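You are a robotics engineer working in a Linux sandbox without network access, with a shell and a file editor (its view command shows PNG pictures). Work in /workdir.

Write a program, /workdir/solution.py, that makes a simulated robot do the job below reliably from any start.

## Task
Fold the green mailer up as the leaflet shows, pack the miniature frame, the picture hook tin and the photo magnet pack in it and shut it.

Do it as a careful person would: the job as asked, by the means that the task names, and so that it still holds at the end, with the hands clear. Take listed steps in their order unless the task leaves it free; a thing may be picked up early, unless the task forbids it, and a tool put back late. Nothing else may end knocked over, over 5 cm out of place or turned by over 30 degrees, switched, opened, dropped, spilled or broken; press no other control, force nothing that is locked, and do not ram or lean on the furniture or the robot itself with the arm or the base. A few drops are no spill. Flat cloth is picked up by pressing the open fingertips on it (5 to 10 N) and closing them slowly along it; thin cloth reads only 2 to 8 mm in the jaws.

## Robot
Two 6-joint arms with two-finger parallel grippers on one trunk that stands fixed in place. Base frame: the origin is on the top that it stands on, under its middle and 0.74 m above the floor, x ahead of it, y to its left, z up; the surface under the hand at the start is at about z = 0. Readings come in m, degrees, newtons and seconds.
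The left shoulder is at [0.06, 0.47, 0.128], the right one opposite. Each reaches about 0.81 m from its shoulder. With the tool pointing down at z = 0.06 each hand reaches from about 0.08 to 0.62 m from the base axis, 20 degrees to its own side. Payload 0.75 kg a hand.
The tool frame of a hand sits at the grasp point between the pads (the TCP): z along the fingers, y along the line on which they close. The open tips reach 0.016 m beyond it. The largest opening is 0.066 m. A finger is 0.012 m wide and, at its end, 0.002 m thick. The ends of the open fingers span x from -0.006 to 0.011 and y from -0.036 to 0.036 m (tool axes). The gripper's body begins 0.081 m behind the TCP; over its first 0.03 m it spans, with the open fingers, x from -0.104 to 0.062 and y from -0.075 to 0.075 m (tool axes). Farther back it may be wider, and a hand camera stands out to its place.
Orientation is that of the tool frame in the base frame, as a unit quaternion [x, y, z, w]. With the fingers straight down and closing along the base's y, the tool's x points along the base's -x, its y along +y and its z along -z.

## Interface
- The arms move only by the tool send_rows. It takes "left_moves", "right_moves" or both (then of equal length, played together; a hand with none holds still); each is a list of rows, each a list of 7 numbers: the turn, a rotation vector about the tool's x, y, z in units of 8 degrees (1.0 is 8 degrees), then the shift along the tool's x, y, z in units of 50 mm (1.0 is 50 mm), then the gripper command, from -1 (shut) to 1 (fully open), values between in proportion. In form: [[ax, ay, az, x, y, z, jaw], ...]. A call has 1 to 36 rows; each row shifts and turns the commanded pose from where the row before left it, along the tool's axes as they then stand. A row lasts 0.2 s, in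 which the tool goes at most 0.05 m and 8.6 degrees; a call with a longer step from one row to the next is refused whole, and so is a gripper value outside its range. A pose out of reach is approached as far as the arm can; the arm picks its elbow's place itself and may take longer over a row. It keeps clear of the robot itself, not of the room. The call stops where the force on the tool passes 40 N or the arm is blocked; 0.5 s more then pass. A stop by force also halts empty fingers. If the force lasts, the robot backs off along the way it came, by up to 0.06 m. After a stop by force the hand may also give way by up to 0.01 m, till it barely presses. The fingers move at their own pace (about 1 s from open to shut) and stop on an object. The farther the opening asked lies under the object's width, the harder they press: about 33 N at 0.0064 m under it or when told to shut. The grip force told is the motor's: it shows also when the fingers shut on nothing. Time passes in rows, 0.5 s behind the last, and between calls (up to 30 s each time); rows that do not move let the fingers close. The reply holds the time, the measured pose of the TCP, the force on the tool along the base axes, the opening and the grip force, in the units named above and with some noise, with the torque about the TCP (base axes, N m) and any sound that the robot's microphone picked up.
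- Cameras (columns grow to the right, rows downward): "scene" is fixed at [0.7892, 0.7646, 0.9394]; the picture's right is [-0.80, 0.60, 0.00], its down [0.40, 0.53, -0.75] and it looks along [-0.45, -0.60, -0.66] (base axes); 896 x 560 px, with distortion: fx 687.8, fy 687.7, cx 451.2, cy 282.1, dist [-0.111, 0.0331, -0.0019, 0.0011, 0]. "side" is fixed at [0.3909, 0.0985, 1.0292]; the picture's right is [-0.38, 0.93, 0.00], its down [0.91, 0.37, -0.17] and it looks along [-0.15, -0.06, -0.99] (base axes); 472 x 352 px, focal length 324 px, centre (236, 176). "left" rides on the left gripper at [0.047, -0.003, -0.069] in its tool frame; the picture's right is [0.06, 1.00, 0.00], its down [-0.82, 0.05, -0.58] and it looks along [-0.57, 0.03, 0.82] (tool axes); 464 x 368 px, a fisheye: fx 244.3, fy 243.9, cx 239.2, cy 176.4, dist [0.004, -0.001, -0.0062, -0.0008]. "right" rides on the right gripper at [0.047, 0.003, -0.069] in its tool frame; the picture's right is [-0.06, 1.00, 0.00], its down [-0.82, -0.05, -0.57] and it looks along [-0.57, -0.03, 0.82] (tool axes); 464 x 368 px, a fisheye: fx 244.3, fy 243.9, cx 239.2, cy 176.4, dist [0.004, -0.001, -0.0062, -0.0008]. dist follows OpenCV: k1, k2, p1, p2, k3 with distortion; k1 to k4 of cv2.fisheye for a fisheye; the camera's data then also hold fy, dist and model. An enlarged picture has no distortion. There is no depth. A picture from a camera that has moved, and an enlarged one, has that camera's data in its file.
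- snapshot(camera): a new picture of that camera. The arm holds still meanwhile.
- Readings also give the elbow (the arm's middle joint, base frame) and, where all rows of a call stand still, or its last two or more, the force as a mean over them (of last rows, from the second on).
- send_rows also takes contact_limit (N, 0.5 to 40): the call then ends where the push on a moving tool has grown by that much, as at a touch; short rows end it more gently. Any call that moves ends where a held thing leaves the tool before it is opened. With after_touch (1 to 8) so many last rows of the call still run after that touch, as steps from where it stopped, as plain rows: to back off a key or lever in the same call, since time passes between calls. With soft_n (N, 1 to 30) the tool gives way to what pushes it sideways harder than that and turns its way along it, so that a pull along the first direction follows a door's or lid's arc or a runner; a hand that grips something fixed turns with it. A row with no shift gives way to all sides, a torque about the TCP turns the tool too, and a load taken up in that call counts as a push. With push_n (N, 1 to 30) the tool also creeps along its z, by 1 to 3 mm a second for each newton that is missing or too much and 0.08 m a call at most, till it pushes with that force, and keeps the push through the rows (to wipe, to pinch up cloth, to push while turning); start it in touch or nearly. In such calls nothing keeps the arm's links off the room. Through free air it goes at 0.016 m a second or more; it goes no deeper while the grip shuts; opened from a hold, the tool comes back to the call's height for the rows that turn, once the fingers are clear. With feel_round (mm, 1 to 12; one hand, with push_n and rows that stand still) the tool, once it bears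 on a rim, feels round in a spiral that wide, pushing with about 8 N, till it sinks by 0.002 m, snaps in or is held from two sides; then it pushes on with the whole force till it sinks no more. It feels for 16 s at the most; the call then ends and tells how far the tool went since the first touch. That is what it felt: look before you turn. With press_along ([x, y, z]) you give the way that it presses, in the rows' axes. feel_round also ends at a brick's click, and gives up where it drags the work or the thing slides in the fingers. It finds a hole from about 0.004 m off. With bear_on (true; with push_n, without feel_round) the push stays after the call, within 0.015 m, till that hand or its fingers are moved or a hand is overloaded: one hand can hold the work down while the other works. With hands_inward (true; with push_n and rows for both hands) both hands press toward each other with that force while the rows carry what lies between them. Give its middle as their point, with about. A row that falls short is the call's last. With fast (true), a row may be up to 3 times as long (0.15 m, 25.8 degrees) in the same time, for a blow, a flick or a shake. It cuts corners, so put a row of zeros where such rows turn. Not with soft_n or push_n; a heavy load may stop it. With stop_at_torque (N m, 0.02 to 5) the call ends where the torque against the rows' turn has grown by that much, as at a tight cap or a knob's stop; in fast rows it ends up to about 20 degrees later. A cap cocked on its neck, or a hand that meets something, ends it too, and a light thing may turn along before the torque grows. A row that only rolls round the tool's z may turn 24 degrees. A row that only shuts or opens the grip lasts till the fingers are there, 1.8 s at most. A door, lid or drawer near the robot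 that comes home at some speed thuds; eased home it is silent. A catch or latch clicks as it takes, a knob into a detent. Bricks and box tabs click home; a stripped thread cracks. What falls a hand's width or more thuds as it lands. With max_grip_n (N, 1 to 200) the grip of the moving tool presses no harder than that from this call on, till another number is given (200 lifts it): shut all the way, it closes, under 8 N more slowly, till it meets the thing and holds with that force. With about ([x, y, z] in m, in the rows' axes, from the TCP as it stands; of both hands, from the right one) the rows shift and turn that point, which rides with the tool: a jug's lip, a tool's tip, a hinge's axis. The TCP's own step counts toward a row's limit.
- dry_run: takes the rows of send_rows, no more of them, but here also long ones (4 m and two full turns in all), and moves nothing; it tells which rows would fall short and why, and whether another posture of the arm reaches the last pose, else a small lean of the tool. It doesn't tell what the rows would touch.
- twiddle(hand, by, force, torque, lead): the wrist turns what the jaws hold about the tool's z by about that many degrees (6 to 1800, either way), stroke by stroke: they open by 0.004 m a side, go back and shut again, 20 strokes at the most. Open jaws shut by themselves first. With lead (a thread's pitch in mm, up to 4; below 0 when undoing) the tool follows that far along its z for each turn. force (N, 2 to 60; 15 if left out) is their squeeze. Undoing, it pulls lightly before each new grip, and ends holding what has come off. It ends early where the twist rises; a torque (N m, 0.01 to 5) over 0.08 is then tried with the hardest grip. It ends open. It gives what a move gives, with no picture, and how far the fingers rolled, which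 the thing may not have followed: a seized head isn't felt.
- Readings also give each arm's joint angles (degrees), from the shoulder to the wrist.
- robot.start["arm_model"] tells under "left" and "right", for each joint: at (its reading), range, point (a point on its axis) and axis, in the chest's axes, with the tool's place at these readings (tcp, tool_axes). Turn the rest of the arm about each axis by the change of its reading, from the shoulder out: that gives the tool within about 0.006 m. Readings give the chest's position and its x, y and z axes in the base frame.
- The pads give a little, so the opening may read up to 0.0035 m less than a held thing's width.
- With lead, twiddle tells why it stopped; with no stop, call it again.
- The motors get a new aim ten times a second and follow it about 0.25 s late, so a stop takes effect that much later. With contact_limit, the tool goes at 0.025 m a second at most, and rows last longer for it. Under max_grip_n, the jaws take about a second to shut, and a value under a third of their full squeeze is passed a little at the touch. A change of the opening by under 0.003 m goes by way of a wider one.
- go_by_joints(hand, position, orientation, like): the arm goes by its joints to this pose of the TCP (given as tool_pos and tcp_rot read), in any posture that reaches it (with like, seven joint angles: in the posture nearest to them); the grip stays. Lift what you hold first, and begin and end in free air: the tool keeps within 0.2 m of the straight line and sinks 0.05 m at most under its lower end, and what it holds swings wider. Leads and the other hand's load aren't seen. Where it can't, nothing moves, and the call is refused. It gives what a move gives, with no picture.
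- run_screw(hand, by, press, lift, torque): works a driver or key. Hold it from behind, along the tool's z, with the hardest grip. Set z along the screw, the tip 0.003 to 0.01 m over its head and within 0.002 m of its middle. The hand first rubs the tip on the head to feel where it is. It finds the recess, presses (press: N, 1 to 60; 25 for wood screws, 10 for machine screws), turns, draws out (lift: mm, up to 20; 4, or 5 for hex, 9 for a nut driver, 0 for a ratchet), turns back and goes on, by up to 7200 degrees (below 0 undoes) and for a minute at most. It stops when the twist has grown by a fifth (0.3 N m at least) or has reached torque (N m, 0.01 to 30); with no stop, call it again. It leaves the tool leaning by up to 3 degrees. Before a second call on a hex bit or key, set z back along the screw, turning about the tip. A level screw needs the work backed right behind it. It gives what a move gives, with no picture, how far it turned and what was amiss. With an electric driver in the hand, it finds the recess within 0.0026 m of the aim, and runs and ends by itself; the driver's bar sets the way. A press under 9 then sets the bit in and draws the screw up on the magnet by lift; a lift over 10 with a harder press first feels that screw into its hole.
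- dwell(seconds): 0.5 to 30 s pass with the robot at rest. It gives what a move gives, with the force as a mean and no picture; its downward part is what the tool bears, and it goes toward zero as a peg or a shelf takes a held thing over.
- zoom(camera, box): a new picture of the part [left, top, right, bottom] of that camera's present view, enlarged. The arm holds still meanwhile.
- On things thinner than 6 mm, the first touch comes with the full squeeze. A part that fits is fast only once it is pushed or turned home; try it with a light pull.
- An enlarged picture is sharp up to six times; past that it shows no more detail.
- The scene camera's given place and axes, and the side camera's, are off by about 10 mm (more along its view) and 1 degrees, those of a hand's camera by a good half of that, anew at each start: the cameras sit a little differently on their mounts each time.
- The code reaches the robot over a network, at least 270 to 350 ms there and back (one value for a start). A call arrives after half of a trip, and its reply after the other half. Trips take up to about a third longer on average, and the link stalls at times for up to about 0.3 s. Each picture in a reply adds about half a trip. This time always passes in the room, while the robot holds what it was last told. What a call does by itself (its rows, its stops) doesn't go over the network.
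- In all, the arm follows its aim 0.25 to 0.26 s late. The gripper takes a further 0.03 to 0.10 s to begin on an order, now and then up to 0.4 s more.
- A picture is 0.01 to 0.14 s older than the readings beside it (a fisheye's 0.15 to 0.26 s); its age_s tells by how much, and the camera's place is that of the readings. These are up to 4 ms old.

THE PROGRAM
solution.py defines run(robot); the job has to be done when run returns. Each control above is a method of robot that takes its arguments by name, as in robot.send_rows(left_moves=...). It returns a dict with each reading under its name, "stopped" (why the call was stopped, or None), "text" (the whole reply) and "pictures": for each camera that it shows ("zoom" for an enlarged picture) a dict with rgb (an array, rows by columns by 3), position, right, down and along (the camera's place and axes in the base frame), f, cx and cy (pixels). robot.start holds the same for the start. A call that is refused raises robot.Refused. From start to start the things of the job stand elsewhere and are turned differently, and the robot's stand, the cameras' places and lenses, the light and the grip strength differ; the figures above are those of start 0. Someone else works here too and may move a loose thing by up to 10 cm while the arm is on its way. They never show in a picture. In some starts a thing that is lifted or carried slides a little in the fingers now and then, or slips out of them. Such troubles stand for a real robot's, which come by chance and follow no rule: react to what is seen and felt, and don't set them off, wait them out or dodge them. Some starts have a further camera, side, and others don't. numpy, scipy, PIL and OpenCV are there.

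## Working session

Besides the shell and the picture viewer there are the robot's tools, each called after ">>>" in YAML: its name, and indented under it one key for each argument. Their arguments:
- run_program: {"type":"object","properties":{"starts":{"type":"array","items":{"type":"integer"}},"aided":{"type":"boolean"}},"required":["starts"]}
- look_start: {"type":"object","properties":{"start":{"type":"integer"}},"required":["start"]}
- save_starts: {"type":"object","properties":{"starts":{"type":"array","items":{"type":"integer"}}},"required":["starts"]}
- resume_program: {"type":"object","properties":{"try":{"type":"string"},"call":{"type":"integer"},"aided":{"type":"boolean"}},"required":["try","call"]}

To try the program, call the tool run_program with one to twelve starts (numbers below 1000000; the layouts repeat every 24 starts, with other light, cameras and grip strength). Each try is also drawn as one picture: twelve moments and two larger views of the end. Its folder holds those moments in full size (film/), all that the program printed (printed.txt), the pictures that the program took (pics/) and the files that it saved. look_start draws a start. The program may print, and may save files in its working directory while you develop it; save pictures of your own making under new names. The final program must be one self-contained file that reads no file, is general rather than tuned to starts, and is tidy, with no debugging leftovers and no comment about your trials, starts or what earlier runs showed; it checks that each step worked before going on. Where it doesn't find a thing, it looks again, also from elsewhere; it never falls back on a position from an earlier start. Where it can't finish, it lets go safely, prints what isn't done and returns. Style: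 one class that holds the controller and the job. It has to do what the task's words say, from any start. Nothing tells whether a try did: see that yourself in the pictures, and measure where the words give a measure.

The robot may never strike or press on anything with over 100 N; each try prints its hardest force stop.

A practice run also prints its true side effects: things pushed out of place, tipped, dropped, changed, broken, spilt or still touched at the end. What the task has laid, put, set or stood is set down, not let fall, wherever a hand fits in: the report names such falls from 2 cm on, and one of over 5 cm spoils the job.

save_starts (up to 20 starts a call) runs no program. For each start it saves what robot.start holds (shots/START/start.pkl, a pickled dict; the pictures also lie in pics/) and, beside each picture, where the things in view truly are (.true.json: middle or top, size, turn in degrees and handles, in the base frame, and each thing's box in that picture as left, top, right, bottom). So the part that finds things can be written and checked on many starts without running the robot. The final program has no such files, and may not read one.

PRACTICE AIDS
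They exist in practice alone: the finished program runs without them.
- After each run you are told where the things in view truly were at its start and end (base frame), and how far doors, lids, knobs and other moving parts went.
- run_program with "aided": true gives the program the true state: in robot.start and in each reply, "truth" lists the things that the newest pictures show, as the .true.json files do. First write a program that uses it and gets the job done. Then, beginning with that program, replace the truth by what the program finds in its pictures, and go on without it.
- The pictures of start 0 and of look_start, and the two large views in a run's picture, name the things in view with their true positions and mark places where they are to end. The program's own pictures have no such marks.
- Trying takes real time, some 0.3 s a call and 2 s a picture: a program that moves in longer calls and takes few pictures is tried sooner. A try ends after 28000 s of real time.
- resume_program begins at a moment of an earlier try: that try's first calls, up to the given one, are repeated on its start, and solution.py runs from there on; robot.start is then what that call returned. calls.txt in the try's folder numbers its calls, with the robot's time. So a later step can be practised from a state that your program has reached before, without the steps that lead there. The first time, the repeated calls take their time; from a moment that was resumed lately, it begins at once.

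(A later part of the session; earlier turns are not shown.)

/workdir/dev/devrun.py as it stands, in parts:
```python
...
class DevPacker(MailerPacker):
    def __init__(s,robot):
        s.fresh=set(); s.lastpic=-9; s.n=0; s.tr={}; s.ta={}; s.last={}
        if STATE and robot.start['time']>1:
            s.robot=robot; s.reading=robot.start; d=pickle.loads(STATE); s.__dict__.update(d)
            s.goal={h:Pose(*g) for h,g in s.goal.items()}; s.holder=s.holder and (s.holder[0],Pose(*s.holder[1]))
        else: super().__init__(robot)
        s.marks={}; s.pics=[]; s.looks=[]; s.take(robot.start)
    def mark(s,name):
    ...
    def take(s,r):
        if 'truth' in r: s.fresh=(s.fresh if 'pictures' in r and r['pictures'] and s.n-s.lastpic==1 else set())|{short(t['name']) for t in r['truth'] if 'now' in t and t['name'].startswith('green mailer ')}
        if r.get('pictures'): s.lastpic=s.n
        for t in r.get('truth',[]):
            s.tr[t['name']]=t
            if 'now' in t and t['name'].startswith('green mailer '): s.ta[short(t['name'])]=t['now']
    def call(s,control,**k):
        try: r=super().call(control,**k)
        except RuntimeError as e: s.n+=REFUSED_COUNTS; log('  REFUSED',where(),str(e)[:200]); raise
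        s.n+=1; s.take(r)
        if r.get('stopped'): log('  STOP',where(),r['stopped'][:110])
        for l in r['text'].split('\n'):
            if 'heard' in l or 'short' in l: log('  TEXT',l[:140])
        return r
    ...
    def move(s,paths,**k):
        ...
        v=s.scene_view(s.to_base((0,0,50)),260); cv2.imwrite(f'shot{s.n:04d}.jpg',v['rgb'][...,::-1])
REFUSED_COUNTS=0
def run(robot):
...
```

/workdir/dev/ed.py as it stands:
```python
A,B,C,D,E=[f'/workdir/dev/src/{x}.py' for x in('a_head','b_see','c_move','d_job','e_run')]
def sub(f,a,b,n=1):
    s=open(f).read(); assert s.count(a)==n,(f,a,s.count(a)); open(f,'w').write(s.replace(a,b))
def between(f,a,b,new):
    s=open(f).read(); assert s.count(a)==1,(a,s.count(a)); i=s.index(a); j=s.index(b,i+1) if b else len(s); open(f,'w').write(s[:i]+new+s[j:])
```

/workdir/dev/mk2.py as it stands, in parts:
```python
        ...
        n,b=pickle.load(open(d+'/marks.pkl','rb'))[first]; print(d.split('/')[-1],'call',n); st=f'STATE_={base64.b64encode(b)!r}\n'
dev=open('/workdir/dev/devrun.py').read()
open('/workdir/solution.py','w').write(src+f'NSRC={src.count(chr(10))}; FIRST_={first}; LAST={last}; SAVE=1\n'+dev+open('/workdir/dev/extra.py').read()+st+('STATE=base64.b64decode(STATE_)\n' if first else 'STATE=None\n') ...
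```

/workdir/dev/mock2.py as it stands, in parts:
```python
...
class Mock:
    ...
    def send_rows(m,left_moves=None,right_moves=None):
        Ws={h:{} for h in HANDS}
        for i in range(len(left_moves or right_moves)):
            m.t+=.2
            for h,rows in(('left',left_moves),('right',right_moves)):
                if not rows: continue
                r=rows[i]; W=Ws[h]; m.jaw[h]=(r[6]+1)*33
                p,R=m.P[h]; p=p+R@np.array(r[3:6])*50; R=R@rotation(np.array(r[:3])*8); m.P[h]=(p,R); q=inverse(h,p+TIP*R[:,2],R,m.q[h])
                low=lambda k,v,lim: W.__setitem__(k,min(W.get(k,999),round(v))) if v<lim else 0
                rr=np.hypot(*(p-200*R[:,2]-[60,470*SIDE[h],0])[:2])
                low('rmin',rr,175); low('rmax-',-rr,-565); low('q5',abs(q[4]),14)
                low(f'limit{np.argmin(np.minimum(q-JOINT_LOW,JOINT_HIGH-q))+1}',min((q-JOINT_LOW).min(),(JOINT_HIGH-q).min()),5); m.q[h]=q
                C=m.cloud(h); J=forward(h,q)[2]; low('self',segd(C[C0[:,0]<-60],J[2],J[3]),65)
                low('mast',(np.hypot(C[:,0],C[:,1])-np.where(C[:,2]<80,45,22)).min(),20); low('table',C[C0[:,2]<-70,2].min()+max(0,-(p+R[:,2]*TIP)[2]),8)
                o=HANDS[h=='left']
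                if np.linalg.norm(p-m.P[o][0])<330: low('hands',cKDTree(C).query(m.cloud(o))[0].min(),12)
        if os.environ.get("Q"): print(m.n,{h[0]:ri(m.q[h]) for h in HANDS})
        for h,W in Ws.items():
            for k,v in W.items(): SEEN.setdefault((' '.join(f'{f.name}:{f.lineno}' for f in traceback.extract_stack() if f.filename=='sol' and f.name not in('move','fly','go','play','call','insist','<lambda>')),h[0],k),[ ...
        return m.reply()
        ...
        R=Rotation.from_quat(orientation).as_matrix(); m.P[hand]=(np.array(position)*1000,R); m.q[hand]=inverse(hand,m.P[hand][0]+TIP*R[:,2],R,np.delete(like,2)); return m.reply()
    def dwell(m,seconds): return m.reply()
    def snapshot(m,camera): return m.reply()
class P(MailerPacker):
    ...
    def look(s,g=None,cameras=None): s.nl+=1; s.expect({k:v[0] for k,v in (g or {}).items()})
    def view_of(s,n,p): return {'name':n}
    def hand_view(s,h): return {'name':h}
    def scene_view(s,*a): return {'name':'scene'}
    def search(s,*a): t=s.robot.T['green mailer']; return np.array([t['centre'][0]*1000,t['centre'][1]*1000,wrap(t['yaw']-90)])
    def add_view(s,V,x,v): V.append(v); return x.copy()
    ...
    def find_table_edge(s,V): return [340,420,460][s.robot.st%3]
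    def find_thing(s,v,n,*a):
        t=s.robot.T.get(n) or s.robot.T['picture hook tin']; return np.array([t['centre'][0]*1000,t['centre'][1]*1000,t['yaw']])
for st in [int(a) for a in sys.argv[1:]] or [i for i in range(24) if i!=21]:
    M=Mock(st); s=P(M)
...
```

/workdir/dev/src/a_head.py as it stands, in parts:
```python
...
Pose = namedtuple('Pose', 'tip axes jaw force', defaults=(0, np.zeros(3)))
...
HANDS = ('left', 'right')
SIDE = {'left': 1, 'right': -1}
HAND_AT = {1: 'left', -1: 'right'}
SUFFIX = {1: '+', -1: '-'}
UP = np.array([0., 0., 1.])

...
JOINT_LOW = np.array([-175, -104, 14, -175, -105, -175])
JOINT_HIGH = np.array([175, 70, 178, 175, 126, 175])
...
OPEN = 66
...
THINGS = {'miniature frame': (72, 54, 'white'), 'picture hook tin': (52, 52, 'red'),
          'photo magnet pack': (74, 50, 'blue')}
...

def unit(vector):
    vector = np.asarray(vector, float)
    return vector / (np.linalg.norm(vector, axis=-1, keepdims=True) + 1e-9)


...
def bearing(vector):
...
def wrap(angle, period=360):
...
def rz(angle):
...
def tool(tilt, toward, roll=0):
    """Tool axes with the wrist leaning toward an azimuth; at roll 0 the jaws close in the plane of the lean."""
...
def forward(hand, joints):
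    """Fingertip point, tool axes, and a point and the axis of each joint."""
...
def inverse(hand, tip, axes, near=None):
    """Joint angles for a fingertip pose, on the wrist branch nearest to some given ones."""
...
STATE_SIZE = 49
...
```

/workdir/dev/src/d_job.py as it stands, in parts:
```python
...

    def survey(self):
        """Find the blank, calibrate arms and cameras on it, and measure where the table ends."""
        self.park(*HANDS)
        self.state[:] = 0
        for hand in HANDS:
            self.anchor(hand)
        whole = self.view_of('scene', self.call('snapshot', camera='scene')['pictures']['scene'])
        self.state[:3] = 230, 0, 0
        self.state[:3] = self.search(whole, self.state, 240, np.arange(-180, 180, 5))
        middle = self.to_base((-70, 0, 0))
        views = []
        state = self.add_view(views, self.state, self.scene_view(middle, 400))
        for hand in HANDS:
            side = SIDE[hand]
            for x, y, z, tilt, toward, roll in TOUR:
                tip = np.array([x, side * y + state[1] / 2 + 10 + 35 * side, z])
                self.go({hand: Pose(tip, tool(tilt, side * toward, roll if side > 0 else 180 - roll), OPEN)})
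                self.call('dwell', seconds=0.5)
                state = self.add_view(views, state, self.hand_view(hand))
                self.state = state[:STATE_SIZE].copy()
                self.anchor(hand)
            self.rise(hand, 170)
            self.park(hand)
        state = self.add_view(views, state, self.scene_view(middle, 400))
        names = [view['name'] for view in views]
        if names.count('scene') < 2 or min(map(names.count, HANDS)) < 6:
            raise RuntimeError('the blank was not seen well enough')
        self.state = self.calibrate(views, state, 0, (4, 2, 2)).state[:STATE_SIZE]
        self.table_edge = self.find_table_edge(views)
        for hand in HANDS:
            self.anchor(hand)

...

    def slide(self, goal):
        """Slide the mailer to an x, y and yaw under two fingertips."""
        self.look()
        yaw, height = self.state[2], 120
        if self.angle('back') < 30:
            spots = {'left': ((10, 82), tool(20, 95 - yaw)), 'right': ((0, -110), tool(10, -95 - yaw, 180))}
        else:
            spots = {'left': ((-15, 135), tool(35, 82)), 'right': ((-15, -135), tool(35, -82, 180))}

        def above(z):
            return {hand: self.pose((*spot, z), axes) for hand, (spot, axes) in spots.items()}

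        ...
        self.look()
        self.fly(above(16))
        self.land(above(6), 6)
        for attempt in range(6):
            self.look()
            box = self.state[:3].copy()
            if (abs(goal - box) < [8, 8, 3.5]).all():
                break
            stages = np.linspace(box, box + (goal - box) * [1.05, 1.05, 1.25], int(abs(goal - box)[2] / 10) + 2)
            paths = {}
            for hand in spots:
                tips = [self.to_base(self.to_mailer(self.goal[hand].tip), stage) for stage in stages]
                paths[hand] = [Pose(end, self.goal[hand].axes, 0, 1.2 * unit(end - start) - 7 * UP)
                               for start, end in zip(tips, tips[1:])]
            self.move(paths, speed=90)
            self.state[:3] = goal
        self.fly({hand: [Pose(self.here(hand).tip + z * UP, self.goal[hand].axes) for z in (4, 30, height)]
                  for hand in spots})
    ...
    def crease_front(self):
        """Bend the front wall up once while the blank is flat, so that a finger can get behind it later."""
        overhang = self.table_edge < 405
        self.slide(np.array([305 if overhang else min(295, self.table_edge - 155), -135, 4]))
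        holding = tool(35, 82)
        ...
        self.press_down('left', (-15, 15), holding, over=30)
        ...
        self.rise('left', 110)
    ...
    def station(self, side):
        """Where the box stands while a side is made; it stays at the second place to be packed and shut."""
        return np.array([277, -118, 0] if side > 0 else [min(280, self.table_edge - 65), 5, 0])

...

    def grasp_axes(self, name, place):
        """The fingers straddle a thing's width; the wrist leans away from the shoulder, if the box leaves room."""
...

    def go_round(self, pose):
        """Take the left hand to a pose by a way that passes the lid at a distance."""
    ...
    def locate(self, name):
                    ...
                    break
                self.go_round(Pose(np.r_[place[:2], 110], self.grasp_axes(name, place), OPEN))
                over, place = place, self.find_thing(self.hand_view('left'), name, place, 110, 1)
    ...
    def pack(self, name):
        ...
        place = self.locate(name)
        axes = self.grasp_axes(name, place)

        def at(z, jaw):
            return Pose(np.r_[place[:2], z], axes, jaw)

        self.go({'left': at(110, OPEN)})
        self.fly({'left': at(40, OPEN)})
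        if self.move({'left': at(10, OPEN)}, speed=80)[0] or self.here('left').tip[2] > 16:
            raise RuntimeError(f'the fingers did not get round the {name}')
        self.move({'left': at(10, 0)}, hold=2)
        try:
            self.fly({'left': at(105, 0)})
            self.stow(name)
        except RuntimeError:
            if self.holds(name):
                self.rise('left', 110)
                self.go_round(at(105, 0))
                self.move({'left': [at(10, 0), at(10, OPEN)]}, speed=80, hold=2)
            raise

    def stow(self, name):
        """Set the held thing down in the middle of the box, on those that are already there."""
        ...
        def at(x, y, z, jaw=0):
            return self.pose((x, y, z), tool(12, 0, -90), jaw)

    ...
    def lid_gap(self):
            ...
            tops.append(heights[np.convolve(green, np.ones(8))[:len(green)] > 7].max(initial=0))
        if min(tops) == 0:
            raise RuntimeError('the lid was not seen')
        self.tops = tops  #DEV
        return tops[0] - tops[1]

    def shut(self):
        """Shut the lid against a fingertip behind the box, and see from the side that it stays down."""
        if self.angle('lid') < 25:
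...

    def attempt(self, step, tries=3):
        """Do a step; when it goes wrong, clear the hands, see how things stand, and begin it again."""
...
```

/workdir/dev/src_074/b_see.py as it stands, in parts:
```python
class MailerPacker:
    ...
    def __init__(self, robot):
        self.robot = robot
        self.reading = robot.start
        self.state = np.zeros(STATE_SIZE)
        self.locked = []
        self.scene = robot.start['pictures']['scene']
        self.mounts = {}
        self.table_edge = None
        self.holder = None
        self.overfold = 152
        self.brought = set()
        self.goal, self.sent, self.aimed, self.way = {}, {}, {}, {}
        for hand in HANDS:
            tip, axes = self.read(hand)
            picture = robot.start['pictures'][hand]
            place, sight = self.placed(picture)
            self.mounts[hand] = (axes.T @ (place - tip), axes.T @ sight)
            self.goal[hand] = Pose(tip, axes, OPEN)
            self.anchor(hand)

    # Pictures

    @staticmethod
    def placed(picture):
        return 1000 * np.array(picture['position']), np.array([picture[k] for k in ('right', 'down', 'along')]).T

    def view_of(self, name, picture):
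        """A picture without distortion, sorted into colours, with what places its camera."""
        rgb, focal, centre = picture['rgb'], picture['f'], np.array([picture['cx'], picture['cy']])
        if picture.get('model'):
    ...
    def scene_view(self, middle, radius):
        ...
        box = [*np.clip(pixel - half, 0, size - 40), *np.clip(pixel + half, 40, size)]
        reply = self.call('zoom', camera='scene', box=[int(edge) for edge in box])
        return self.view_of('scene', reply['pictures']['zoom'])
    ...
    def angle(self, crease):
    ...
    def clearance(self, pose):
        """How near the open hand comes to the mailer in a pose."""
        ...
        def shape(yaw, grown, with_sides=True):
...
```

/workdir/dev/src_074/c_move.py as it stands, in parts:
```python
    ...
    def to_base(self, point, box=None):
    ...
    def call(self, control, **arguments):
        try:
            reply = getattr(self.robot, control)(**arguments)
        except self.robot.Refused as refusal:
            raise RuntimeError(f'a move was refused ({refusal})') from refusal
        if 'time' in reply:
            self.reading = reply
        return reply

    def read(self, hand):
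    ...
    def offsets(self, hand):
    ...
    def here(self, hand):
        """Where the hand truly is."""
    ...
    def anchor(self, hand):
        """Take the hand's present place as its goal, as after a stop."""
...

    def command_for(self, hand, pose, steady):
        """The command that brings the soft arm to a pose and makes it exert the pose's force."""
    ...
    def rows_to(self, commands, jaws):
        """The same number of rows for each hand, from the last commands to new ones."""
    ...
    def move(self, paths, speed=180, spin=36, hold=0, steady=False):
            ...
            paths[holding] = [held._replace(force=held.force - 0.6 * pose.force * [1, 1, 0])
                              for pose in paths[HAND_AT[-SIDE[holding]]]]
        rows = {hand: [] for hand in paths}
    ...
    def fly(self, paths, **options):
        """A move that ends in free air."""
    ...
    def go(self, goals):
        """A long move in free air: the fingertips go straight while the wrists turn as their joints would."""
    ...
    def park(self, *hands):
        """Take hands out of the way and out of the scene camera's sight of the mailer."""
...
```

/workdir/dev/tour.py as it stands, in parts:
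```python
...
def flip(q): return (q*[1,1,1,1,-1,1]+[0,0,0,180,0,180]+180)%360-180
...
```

```bash
cd /workdir; python3 - <<'E'
exec(open('/workdir/dev/ed.py').read())
sub(A,"""HAND_AT = {1: 'left', -1: 'right'}
""","""HAND_AT = {1: 'left', -1: 'right'}
OTHER = {'left': 'right', 'right': 'left'}
""")
sub(A,"""

def unit(vector):""","""
# How the numbers in calls, replies and pictures change in a mirror between the two arms.
MIRROR_SIGNS = {'moves': (-1, 1, -1, 1, -1, 1, 1), 'right': (-1, 1, -1),
                **dict.fromkeys(('tcp_rot', 'orientation'), (-1, 1, -1, 1)),
                **dict.fromkeys(('tool_pos', 'force', 'position', 'down', 'along'), (1, -1, 1))}


def mirror(data):
    \"\"\"A call's arguments, a reply or a picture, as a mirror between the two arms shows them.\"\"\"
    image = {}
    for key, value in data.items():
        hand, _, name = key.partition('_')
        key, name = (f'{OTHER[hand]}_{name}', name) if hand in OTHER and name else (key, key)
        if isinstance(value, dict):
            key, value = OTHER.get(key, key), mirror(value)
        elif isinstance(value, str):
            value = OTHER.get(value, value)
        elif name in MIRROR_SIGNS:
            value = np.multiply(value, MIRROR_SIGNS[name]).tolist()
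        image[key] = value
    if 'rgb' in data:
        image.update(rgb=cv2.flip(data['rgb'], 1), cx=data['rgb'].shape[1] - data['cx'])
    if data.get('model') == 'radial':
        image['dist'] = np.multiply(data['dist'], (1, 1, 1, -1, 1))
    return image


def unit(vector):""")
between(B,"        self.reading = robot.start\n","    # Pictures",'''        self.state = np.zeros(STATE_SIZE)
        self.locked = []
        self.table_edge = None
        self.holder = None
        self.overfold = 152
        self.brought = set()
        self.mounts, self.goal, self.sent, self.aimed, self.way = {}, {}, {}, {}, {}
        self.mirrored = self.reading = self.scene = None
        self.take_view(False)

    def take_view(self, mirrored):
        """From now on see the room and the robot as they are, or else in a mirror, with left for right."""
        self.mirrored = mirrored
        self.reading = mirror(self.robot.start) if mirrored else self.robot.start
        pictures = self.reading['pictures']
        self.scene = pictures['scene']
        for hand in HANDS:
            tip, axes = self.read(hand)
            place, sight = self.placed(pictures[hand])
            self.mounts[hand] = (axes.T @ (place - tip), axes.T @ sight)
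        self.call('dwell', seconds=0.5)
        for hand in HANDS:
            self.goal[hand] = Pose(*self.read(hand), OPEN)
            self.anchor(hand)

''')
sub(B,"""        reply = self.call('zoom', camera='scene', box=[int(edge) for edge in box])""","""        if self.mirrored:
            box[0], box[2] = size[0] - box[2], size[0] - box[0]
        reply = self.call('zoom', camera='scene', box=[int(edge) for edge in box])""")
sub(C,"""            reply = getattr(self.robot, control)(**arguments)
""","""            reply = getattr(self.robot, control)(**(mirror(arguments) if self.mirrored else arguments))
""")
sub(C,"""        if 'time' in reply:
            self.reading = reply
""","""        if self.mirrored:
            reply = mirror(reply)
        if 'left_tool_pos' in reply:
            self.reading = reply
""")
sub(C,"paths[HAND_AT[-SIDE[holding]]]","paths[OTHER[holding]]")
sub(C,"""    def command_for(self""","""    def can_follow(self, hand, path):
        \"\"\"Ask the robot whether a hand gets through some poses without meeting the robot's own body.\"\"\"
        sent, rows = self.sent[hand], []
        for pose in path:
            command = forward(hand, inverse(hand, pose.tip, pose.axes) - self.offsets(hand))[:2]
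            rows += self.rows_to({hand: command}, {hand: pose.jaw})[hand]
        self.sent[hand] = sent
        return 'short' not in self.call('dry_run', **{hand + '_moves': rows})['text']

    def command_for(self""")
between(D,"    def survey(self):","        middle = self.to_base((-70, 0, 0))",'''    def find_blank(self):
        self.park(*HANDS)
        self.state[:] = 0
        for hand in HANDS:
            self.anchor(hand)
        whole = self.view_of('scene', self.call('snapshot', camera='scene')['pictures']['scene'])
        self.state[:3] = 230, 0, 0
        self.state[:3] = self.search(whole, self.state, 240, np.arange(-180, 180, 5))

    def survey(self):
        """Find the blank, calibrate arms and cameras on it, and measure how far ahead the table is free.

        A blank that faces the robot has the things on the right and the leaflet ahead; that job is done mirrored.
        """
        self.find_blank()
        if self.mirrored != (abs(self.state[2]) > 90):
            self.take_view(not self.mirrored)
            self.find_blank()
''')
sub(D,"tip = np.array([x, side * y + state[1] / 2 + 10 + 35 * side, z])","tip = np.array([x - 60 * self.mirrored, side * y + state[1] / 2 + 10 + 35 * side, z])")
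sub(D,"        self.table_edge = self.find_table_edge(views)\n","        self.table_edge = 420 if self.mirrored else self.find_table_edge(views)\n")
between(D,"    def slide(self, goal):","        def above(z):",'''    def turn_round(self):
        """Turn the flat blank about its middle, stroke by stroke, till its front wall points away from the robot."""
        middle = np.array([-40, 0, 0])
        pivot = self.to_base(middle)
        while abs(self.state[2]) > 45:
            yaw = self.state[2]
            turn = np.clip(-yaw, -65, 65)
            across = 72 * rz(90 - turn / 2 - yaw)[:, 0]
            self.slide(np.r_[(pivot - rz(yaw + turn) @ middle)[:2], yaw + turn],
                       ((middle + across)[:2], (middle - across)[:2]))

    def slide(self, goal, on_blank=((10, 82), (0, -110))):
        """Slide the mailer to an x, y and yaw under two fingertips."""
        self.look()
        yaw, height = self.state[2], 120
        if self.angle('back') < 30:
            spots = {'left': (on_blank[0], tool(20, 95 - yaw)), 'right': (on_blank[1], tool(10, -95 - yaw, 180))}
        else:
            spots = {'left': ((-15, 135), tool(35, 82)), 'right': ((-15, -135), tool(35, -82, 180))}

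''')
sub(D,"""            stages = np.linspace(box, box + (goal - box) * [1.05, 1.05, 1.25], int(abs(goal - box)[2] / 10) + 2)
""","""            beyond = np.clip((goal - box) * [0.05, 0.05, 0.25], -9, 9)
            stages = np.linspace(box, goal + beyond, int(abs(goal - box)[2] / 10) + 2)
""")
sub(D,"""        overhang = self.table_edge < 405
""","""        self.turn_round()
        overhang = self.table_edge < 405
""")
# packing
between(D,"    def grasp_axes(self, name, place):","    def go_round(self, pose):",'''    def grasps(self, name, place):
        """Tool axes that straddle a thing's width, best first: away from the shoulder and clear of the box."""
        away = bearing(place[:2] - [60, 470])
        length, width, _ = THINGS[name]
        turns = wrap(place[2] - away + np.array([0, 180])) if length > width else range(-150, 151, 30)

        def worth(axes):
            poses = [Pose(np.r_[place[:2], z], axes) for z in (10, 110)]
            joints = np.array([inverse('left', pose.tip, axes) for pose in poses]) - self.offsets('left')
            spare = min((joints - JOINT_LOW).min(), (JOINT_HIGH - joints).min())
            return min(15, self.clearance(poses[0])) - 20 * max(0, 4 - spare) - 99 * (np.ptp(joints[:, 5]) > 90)

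        leans = ((12, 0), (20, 0), (12, -6), (12, 6), (20, -6), (20, 6), (12, -12), (12, 12), (30, 0))
        return sorted((tool(tilt, away + turn + skew, -90) for turn in sorted(turns, key=abs) for tilt, skew in leans),
                      key=lambda axes: -round(worth(axes) / 5))

''')
sub(D,"self.grasp_axes(name, place), OPEN))","self.grasps(name, place)[0], OPEN))")
between(D,"        axes = self.grasp_axes(name, place)\n","        self.move({'left': at(10, 0)}, hold=2)",'''
        def at(z, jaw):
            return Pose(np.r_[place[:2], z], axes, jaw)

        for axes in self.grasps(name, place)[:12]:
            if self.can_follow('left', [at(110, OPEN), at(4, OPEN)]):
                break
        else:
            raise RuntimeError(f'the {name} lies out of reach')
        self.go({'left': at(110, OPEN)})
        self.fly({'left': at(45, OPEN)})
        place = self.find_thing(self.hand_view('left'), name, place, 14, 1)
        if place is None:
            raise RuntimeError(f'the {name} is no longer under the hand')
        self.fly({'left': at(32, OPEN)}, speed=80)
        if self.move({'left': at(10, OPEN)}, speed=80)[0] or self.here('left').tip[2] > 16:
            raise RuntimeError(f'the fingers did not get round the {name}')
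''')
sub(D,"            self.stow(name)\n","            self.stow(name, min(20, np.degrees(np.arccos(-axes[2, 2]))))\n")
sub(D,"    def stow(self, name):","    def stow(self, name, tilt):")
sub(D,"            return self.pose((x, y, z), tool(12, 0, -90), jaw)","            return self.pose((x, y, z), tool(tilt, 0, -90), jaw)")
sub(D,"""        if min(tops) == 0:
            raise RuntimeError('the lid was not seen')
        self.tops = tops  #DEV
        return tops[0] - tops[1]
""","""        self.tops = tops  #DEV
        if abs(tops[1] - 75) > 15:
            return np.inf
        return abs(tops[0] - tops[1])
""")
sub(D,"def attempt(self, step, tries=3):","def attempt(self, step, tries=4):")
sub('/workdir/dev/devrun.py',"        if 'truth' in r: s.fresh=","""        if s.mirrored and 'truth' in r: r=dict(r,truth=[dict(t,name=t['name'].replace('left','L_').replace('right','left').replace('L_','right'),**({'centre':[t['centre'][0],-t['centre'][1],t['centre'][2]]} if 'centre' in t else {}),**({'yaw':(180-t['yaw'] if t['name']=='green mailer' else -t['yaw'])} if 'yaw' in t else {})) for t in r['truth']])
        if 'truth' in r: s.fresh=""")
sub('/workdir/dev/devrun.py',"s.marks={}; s.pics=[]; s.looks=[]; s.take(robot.start)","s.marks={}; s.pics=[]; s.looks=[]; s.take(robot.start); s.mirrored and s.__dict__.update(reading=mirror(robot.start))")
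sub('/workdir/dev/devrun.py',"            s.robot=robot; s.reading=robot.start; d=","            s.mirrored=False; s.robot=robot; s.reading=robot.start; d=")
sub('/workdir/dev/devrun.py',"        s.n+=1; s.take(r)","        s.n+=control!='dry_run' or DRY_COUNTS; s.take(r)")
sub('/workdir/dev/devrun.py',"REFUSED_COUNTS=0","REFUSED_COUNTS=0; DRY_COUNTS=1")
M='/workdir/dev/mock2.py'
sub(M,"    def dwell(m,seconds)","    def dry_run(m,**k): return {'text':'every row is in reach'}\n    def dwell(m,seconds)")
sub(M,"                o=HANDS[h=='left']","""                if m.st==21:
                    Q=np.vstack([C]+[J[2]+(J[3]-J[2])*u+[35,0,0] for u in(.5,.75,1)]); n_=unit(np.cross([-69,-428,0],[120,-50,295])); n_*=-np.sign(n_[0]); Q=Q[(Q[:,2]<310)&(Q[:,1]<190)&(Q[:,1]>-320)]
                    if len(Q): low('leaflet',((Q-[497,160,0])@n_).min(),35)
                o=HANDS[h=='left']""")
sub(M,"return np.array([t['centre'][0]*1000,t['centre'][1]*1000,wrap(t['yaw']-90)])","k=1-2*s.mirrored; return np.array([t['centre'][0]*1000,k*t['centre'][1]*1000,k*wrap(t['yaw']-90)])")
sub(M,"return np.array([t['centre'][0]*1000,t['centre'][1]*1000,t['yaw']])","k=1-2*s.mirrored; return np.array([t['centre'][0]*1000,k*t['centre'][1]*1000,k*t['yaw']])")
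sub(M,"[i for i in range(24) if i!=21]","range(24)")
E
head -5 runs/075_start13/calls.txt | cut -c1-150; tail -1 runs/075_start13/calls.txt | cut -c1-100; head -c 600 runs/075_start13/printed.txt; echo; grep -n "zoom\|'time'" dev/src/*.py | head; python3 dev/mock2.py 21
```

```text
1 3.1 s send_rows
2 3.4 s dry_run
3 3.7 s dry_run
4 3.9 s dry_run
5 4.2 s dry_run
475 132.4 s dry_run
{'stopped': None, 'text': "left hand would fall short: row 8 (row 8: the arm would meet the robot's body; short by 0.016 m and 0.0 degrees; no clear posture reaches the last pose from here; it does with the tool turned by [-9.0, 12.0, 0.0] degrees about the base axes)", 'left hand would fall short': "row 8 (row 8: the arm would meet the robot's body; short by 0.016 m and 0.0 degrees; no clear posture reaches the last pose from here; it does with the tool turned by [-9.0, 12.0, 0.0] degrees about the base axes)", 'truth': [{'name': 'green mailer', 'centre': [0.301, -0.123, 0.002], 'size': [0.18
dev/src/b_see.py:86:        reply = self.call('zoom', camera='scene', box=[int(edge) for edge in box])
dev/src/b_see.py:87:        return self.view_of('scene', reply['pictures']['zoom'])
21 ok 385 calls 76 looks 827 s
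survey:979 r leaflet 2 21:29 21:32
fold_in:1772 raise_back:1223 r q5 1 21:14
fold_in:1772 raise_front:1241 l self 1 21:62
fold_in:1772 raise_front:1252 l self 1 21:64
fold_in:1772 raise_front:1256 l self 1 21:63
fold_in:1772 raise_front:1259 rise:940 l self 1 21:61
fold_ears:1353 fold_in:1772 fold_ear:1286 r leaflet 1 21:7
fold_ears:1353 fold_in:1772 fold_ear:1287 r leaflet 1 21:14
fold_wings:1654 fold_in:1772 fold_wing:1642 r rmin 1 21:156
fold_wings:1654 fold_in:1772 fold_wing:1643 r rmin 1 21:170
fold_wings:1654 fold_in:1772 fold_wing:1642 l rmin 1 21:163
```

```bash
cd /workdir; python3 - <<'E'
exec(open('/workdir/dev/ed.py').read())
sub(C,"if 'left_tool_pos' in reply:","if 'time' in reply:")
sub(D,"np.array([277, -118, 0] if side > 0 else","np.array([277 - 20 * self.mirrored, -118, 0] if side > 0 else")
E
(python3 dev/mock2.py 0 1 2 3 4 5 6 7 8 9 10 11 | grep -v ' ok ' > /tmp/mk_a.txt &  python3 dev/mock2.py 12 13 14 15 16 17 18 19 20 21 22 23 | grep -v ' ok ' > /tmp/mk_b.txt; wait); cat /tmp/mk_a.txt /tmp/mk_b.txt | cut -c1-170; python3 dev/mk2.py 0 13
```

```text
fold_in:1772 raise_back:1223 l q5 12 2:13 5:13 8:13 11:13 0:14
roll_side:1428 let_go:1438 r hands 12 0:11 1:11 2:11 3:11 4:11
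fold_ears:1353 fold_in:1772 fold_ear:1280 r rmin 4 0:174 3:174 6:174 9:174
fold_ears:1353 fold_in:1772 fold_ear:1286 r rmin 4 0:173 3:173 6:173 9:173
fold_wings:1654 fold_in:1772 fold_wing:1636 l rmin 4 0:174 3:174 6:174 9:174
fold_wings:1654 fold_in:1772 fold_wing:1642 l rmin 12 0:152 3:152 6:152 9:152 1:156
fold_wings:1654 fold_in:1772 fold_wing:1643 l rmin 12 0:167 3:167 6:167 9:167 1:170
fold_wings:1654 fold_in:1772 fold_wing:1642 r rmin 12 0:159 3:159 6:159 9:159 1:163
fold_wings:1654 fold_in:1772 fold_wing:1643 r rmin 4 0:174 3:174 6:174 9:174
fold_in:1772 raise_back:1213 r rmin 4 2:168 5:168 8:168 11:168
fold_in:1772 raise_back:1223 l q5 11 14:13 17:13 20:13 23:13 12:14
roll_side:1428 let_go:1438 r hands 11 12:11 13:11 14:11 15:11 16:11
fold_ears:1353 fold_in:1772 fold_ear:1280 r rmin 3 12:174 15:174 18:174
fold_ears:1353 fold_in:1772 fold_ear:1286 r rmin 3 12:173 15:173 18:173
fold_wings:1654 fold_in:1772 fold_wing:1636 l rmin 3 12:174 15:174 18:174
fold_wings:1654 fold_in:1772 fold_wing:1642 l rmin 12 12:152 15:152 18:152 13:156 14:156
fold_wings:1654 fold_in:1772 fold_wing:1643 l rmin 11 12:167 15:167 18:167 13:170 14:170
fold_wings:1654 fold_in:1772 fold_wing:1642 r rmin 12 21:156 12:159 15:159 18:159 13:163
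fold_wings:1654 fold_in:1772 fold_wing:1643 r rmin 4 21:170 12:174 15:174 18:174
fold_in:1772 raise_back:1213 r rmin 4 14:168 17:168 20:168 23:168
pack:1535 l rmin 1 17:175
pack:1540 l rmin 1 17:175
pack:1541 l rmin 1 17:174
pack:1543 l rmin 1 17:174
pack:1545 l rmin 1 17:175
survey:979 r leaflet 2 21:29 21:32
fold_in:1772 raise_back:1223 r q5 1 21:14
fold_in:1772 raise_front:1241 l self 1 21:65
fold_in:1772 raise_front:1259 rise:940 l self 1 21:63
fold_ears:1353 fold_in:1772 fold_ear:1286 r leaflet 1 21:25
fold_ears:1353 fold_in:1772 fold_ear:1287 r leaflet 1 21:32
```

>>> run_program:
  starts: [1,2,4,6,8,10,11,13,16,20,21,22]
  aided: true

```text
start 1: the program ran to its end; ended at 953 s after 530 calls; force stops 0; side effects: none; picture: runs/076_start1/film.png
truly, at the start (base frame, m): green mailer middle [0.278, -0.039, 0.002], turned 104.0 degrees; miniature frame middle [0.026, 0.316, 0.013], turned -87.0 degrees; green mailer inside top [0.274, -0.04, 0.003], turned 104.0 degrees; picture hook tin middle [0.11, 0.32, 0.013], turned -87.0 degrees; photo magnet pack middle [0.195, 0.323, 0.013], turned -87.0 degrees; green mailer front wall middle [0.367, -0.017, 0.002], turned to 0.0 degrees (shut 90.0, open 0.0); green mailer right outer wall middle [0.247, 0.086, 0.002], turned to -0.0 degrees (shut 90.0, open 0.0); green mailer right front ear middle [0.338, 0.094, 0.002], turned to -0.0 degrees (shut 90.0, open 0.0); green mailer right wall top middle [0.238, 0.124, 0.002], turned to 0.0 degrees (shut 90.0, open 0.0); green mailer back wall middle [0.188, -0.061, 0.002], turned to -0.0 degrees (shut 90.0, open 0.0); green mailer right back ear middle [0.162, 0.051, 0.002], turned to 0.0 degrees (shut 90.0, open 0.0); green mailer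 right inner wall middle [0.229, 0.161, 0.002], turned to 0.0 degrees (shut 90.0, open 0.0); green mailer left front ear middle [0.393, -0.129, 0.002], turned to -0.0 degrees (shut 90.0, open 0.0); green mailer left outer wall middle [0.309, -0.164, 0.002], turned to -0.0 degrees (shut 90.0, open 0.0); green mailer left back ear middle [0.217, -0.173, 0.002], turned to 0.0 degrees (shut 90.0, open 0.0); green mailer lid middle [0.101, -0.083, 0.002], turned to -0.0 degrees (shut 90.0, open 0.0)
truly, at the end (base frame, m): green mailer middle [0.272, 0.023, 0.002], turned 94.0 degrees; miniature frame middle [0.266, 0.022, 0.011], turned 4.0 degrees; picture hook tin middle [0.266, 0.02, 0.027], turned -15.0 degrees; photo magnet pack middle [0.267, 0.022, 0.043], turned 4.0 degrees; gift tray middle [0.11, 0.32, 0.006], turned -87.0 degrees; green mailer right wall top middle [0.265, 0.113, 0.073], turned to 83.8 degrees (shut 90.0, open 0.0); green mailer right outer wall middle [0.265, 0.116, 0.037], turned to 89.6 degrees (shut 90.0, open 0.0); green mailer right front ear middle [0.301, 0.116, 0.038], turned to 89.7 degrees (shut 90.0, open 0.0); green mailer right inner wall middle [0.266, 0.109, 0.038], turned to 95.6 degrees (shut 90.0, open 0.0); green mailer right lid wing middle [0.264, 0.104, 0.044], turned to 91.8 degrees (shut 90.0, open 0.0); green mailer left wall top middle [0.279, -0.067, 0.073], turned to 83.4 degrees (shut 90.0, open 0.0); green mailer left outer wall middle [0.28, -0.07, 0.037], turned to 89.6 degrees (shut 90.0, open 0.0); green mailer left back ear middle [0.249, -0.069, 0.035], turned to 89.5 degrees (shut 90.0, open 0.0); green mailer left inner wall middle [0.279, -0.063, 0.038], turned to 96.0 degrees (shut 90.0, open 0.0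); green mailer left front ear middle [0.315, -0.064, 0.038], turned to 89.5 degrees (shut 90.0, open 0.0); green mailer left lid wing middle [0.277, -0.058, 0.044], turned to 91.5 degrees (shut 90.0, open 0.0)
truly, parts that move: green mailer front wall turns from 90 (shut) to 0 (open) degrees: 0 at the start, 0 to 148.4 on the way, 83.3 at the end; green mailer right outer wall turns from 90 (shut) to 0 (open) degrees: -0 at the start, -0 to 90.4 on the way, 89.6 at the end; green mailer right front ear turns from 90 (shut) to 0 (open) degrees: -0 at the start, -27.8 to 172 on the way, 89.7 at the end; green mailer right wall top turns from 90 (shut) to 0 (open) degrees: 0 at the start, 0 to 98.5 on the way, 83.8 at the end; green mailer back wall turns from 90 (shut) to 0 (open) degrees: -0 at the start, -0 to 158.4 on the way, 91.1 at the end; green mailer right back ear turns from 90 (shut) to 0 (open) degrees: 0 at the start, -60.8 to 172 on the way, 89.5 at the end; green mailer right inner wall turns from 90 (shut) to 0 (open) degrees: 0 at the start, 0 to 109 on the way, 95.6 at the end; green mailer left front ear turns from 90 (shut) to 0 (open) degrees: -0 at the start, -27.8 to 172 on the way, 89.5 at the end

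start 2: the program ran to its end; ended at 749 s after 420 calls; force stops 0; side effects: none; picture: runs/076_start2/film.png
truly, at the start (base frame, m): green mailer middle [0.241, -0.077, 0.002], turned 94.0 degrees; miniature frame middle [0.311, 0.467, 0.013], turned -179.0 degrees; green mailer inside top [0.237, -0.077, 0.003], turned 94.0 degrees; picture hook tin middle [0.312, 0.382, 0.013], turned -179.0 degrees; photo magnet pack middle [0.313, 0.297, 0.013], turned -179.0 degrees; green mailer left inner wall middle [0.257, -0.282, 0.002], turned to 0.0 degrees (shut 90.0, open 0.0); gift tray middle [0.312, 0.382, 0.006], turned -179.0 degrees; green mailer left wall top middle [0.254, -0.244, 0.002], turned to 0.0 degrees (shut 90.0, open 0.0); green mailer left front ear middle [0.34, -0.185, 0.002], turned to -0.0 degrees (shut 90.0, open 0.0); green mailer left outer wall middle [0.251, -0.206, 0.002], turned to -0.0 degrees (shut 90.0, open 0.0); green mailer left back ear middle [0.159, -0.199, 0.002], turned to 0.0 degrees (shut 90.0, open 0.0)
truly, at the end (base frame, m): green mailer middle [0.285, 0.009, 0.002], turned 94.0 degrees; miniature frame middle [0.311, 0.467, 0.013], turned -179.0 degrees; green mailer inside top [0.281, 0.009, 0.003], turned 94.0 degrees; picture hook tin middle [0.312, 0.382, 0.013], turned -179.0 degrees; photo magnet pack middle [0.313, 0.297, 0.013], turned -179.0 degrees; gift tray middle [0.312, 0.382, 0.006], turned -179.0 degrees; green mailer left inner wall middle [0.3, -0.197, 0.002], turned to 0.3 degrees (shut 90.0, open 0.0); green mailer right lid wing middle [0.213, 0.112, 0.127], turned to -0.5 degrees (shut 90.0, open 0.0); green mailer left lid wing middle [0.228, -0.104, 0.127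], turned to -1.4 degrees (shut 90.0, open 0.0); green mailer left wall top middle [0.297, -0.159, 0.002], turned to 0.5 degrees (shut 90.0, open 0.0); green mailer right wall top middle [0.279, 0.099, 0.073], turned to 82.6 degrees (shut 90.0, open 0.0); green mailer left back ear middle [0.219, -0.106, 0.035], turned to -37.2 degrees (shut 90.0, open 0.0); green mailer left outer wall middle [0.295, -0.12, 0.002], turned to -0.0 degrees (shut 90.0, open 0.0); green mailer right outer wall middle [0.279, 0.102, 0.037], turned to 89.6 degrees (shut 90.0, open 0.0); green mailer right front ear middle [0.314, 0.101, 0.038], turned to 89.5 degrees (shut 90.0, open 0.0); green mailer right back ear middle [0.245, 0.096, 0.037], turned to 89.5 degrees (shut 90.0, open 0.0)
truly, parts that move: green mailer left inner wall turns from 90 (shut) to 0 (open) degrees: 0 at the start, 0 to 0.7 on the way, 0.3 at the end; green mailer left wall top turns from 90 (shut) to 0 (open) degrees: 0 at the start, -0.7 to 0.8 on the way, 0.5 at the end; green mailer left front ear turns from 90 (shut) to 0 (open) degrees: -0 at the start, -24.2 to 158.6 on the way, 88.7 at the end; green mailer left outer wall turns from 90 (shut) to 0 (open) degrees: -0 at the start, -0.5 to 0.5 on the way, -0 at the end; green mailer left back ear turns from 90 (shut) to 0 (open) degrees: 0 at the start, -68 to 0.3 on the way, -37.2 at the end; green mailer left lid wing turns from 90 (shut) to 0 (open) degrees: 0 at the start, -7.4 to 0.4 on the way, -1.4 at the end; green mailer right inner wall turns from 90 (shut) to 0 (open) degrees: 0 at the start, -0.1 to 109.6 on the way, 96.8 at the end; green mailer right wall top turns from 90 (shut) to 0 (open) degrees: 0 at the start, 0 to 97.8 on the way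, 82.6 at the end

start 4: the program ran to its end; ended at 943 s after 586 calls; force stops 1, the hardest at 40 N; side effects: none; picture: runs/076_start4/film.png
truly, at the start (base frame, m): green mailer middle [0.32, -0.036, 0.002], turned 77.0 degrees; miniature frame middle [0.004, 0.314, 0.013], turned -93.0 degrees; green mailer inside top [0.316, -0.035, 0.003], turned 77.0 degrees; picture hook tin middle [0.089, 0.31, 0.013], turned -93.0 degrees; photo magnet pack middle [0.174, 0.306, 0.013], turned -93.0 degrees; green mailer left inner wall middle [0.274, -0.237, 0.002], turned to 0.0 degrees (shut 90.0, open 0.0); green mailer left wall top middle [0.283, -0.199, 0.002], turned to 0.0 degrees (shut 90.0, open 0.0); green mailer left front ear middle [0.383, -0.168, 0.002], turned to -0.0 degrees (shut 90.0, open 0.0); green mailer left outer wall middle [0.291, -0.161, 0.002], turned to -0.0 degrees (shut 90.0, open 0.0); gift tray middle [0.089, 0.31, 0.006], turned -93.0 degrees; green mailer right inner wall middle [0.366, 0.165, 0.002], turned to 0.0 degrees (shut 90.0, open 0.0); green mailer left back ear middle [0.206, -0.128, 0.002], turned to 0.0 degrees (shut 90.0, open 0.0); green mailer right wall top middle [0.357, 0.128, 0.002], turned to 0.0 degrees (shut 90.0, open 0.0)
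truly, at the end (base frame, m): green mailer middle [0.285, 0.014, 0.002], turned 91.0 degrees; miniature frame middle [0.276, 0.013, 0.011], turned 3.0 degrees; green mailer inside top [0.281, 0.014, 0.003], turned 91.0 degrees; picture hook tin middle [0.279, 0.013, 0.027], turned -9.0 degrees; photo magnet pack middle [0.276, 0.014, 0.043], turned 2.0 degrees; gift tray middle [0.089, 0.31, 0.006], turned -93.0 degrees; green mailer right wall top middle [0.282, 0.104, 0.073], turned to 83.2 degrees (shut 90.0, open 0.0); green mailer right outer wall middle [0.282, 0.108, 0.037], turned to 89.6 degrees (shut 90.0, open 0.0); green mailer right front ear middle [0.316, 0.105, 0.037], turned to 89.6 degrees (shut 90.0, open 0.0); green mailer right back ear middle [0.252, 0.103, 0.035], turned to 89.5 degrees (shut 90.0, open 0.0); green mailer right inner wall middle [0.282, 0.101, 0.038], turned to 96.2 degrees (shut 90.0, open 0.0); green mailer right lid wing middle [0.281, 0.096, 0.044], turned to 91.2 degrees (shut 90.0, open 0.0); green mailer left wall top middle [0.287, -0.076, 0.073], turned to 83.0 degrees (shut 90.0, open 0.0); green mailer left outer wall middle [0.287, -0.079, 0.037], turned to 89.7 degrees (shut 90.0, open 0.0); green mailer left back ear middle [0.256, -0.077, 0.035], turned to 89.5 degrees (shut 90.0, open 0.0); green mailer left inner wall middle [0.287, -0.072, 0.038], turned to 96.3 degrees (shut 90.0, open 0.0)
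truly, parts that move: green mailer left inner wall turns from 90 (shut) to 0 (open) degrees: 0 at the start, 0 to 109.2 on the way, 96.3 at the end; green mailer left wall top turns from 90 (shut) to 0 (open) degrees: 0 at the start, -0.3 to 98 on the way, 83 at the end; green mailer left front ear turns from 90 (shut) to 0 (open) degrees: -0 at the start, -28.8 to 172 on the way, 89.5 at the end; green mailer left outer wall turns from 90 (shut) to 0 (open) degrees: -0 at the start, -0.9 to 90.4 on the way, 89.7 at the end; green mailer right inner wall turns from 90 (shut) to 0 (open) degrees: 0 at the start, -0.1 to 109.4 on the way, 96.2 at the end; green mailer left back ear turns from 90 (shut) to 0 (open) degrees: 0 at the start, -64.4 to 172 on the way, 89.5 at the end; green mailer right wall top turns from 90 (shut) to 0 (open) degrees: 0 at the start, 0 to 97.8 on the way, 83.2 at the end; green mailer right back ear turns from 90 (shut) to 0 (open) degrees: 0 at the start, -59.7 to 172 on the way, 89.5 at the end

start 6: the program ran to its end; ended at 1210 s after 742 calls; force stops 0; side effects: none; picture: runs/076_start6/film.png
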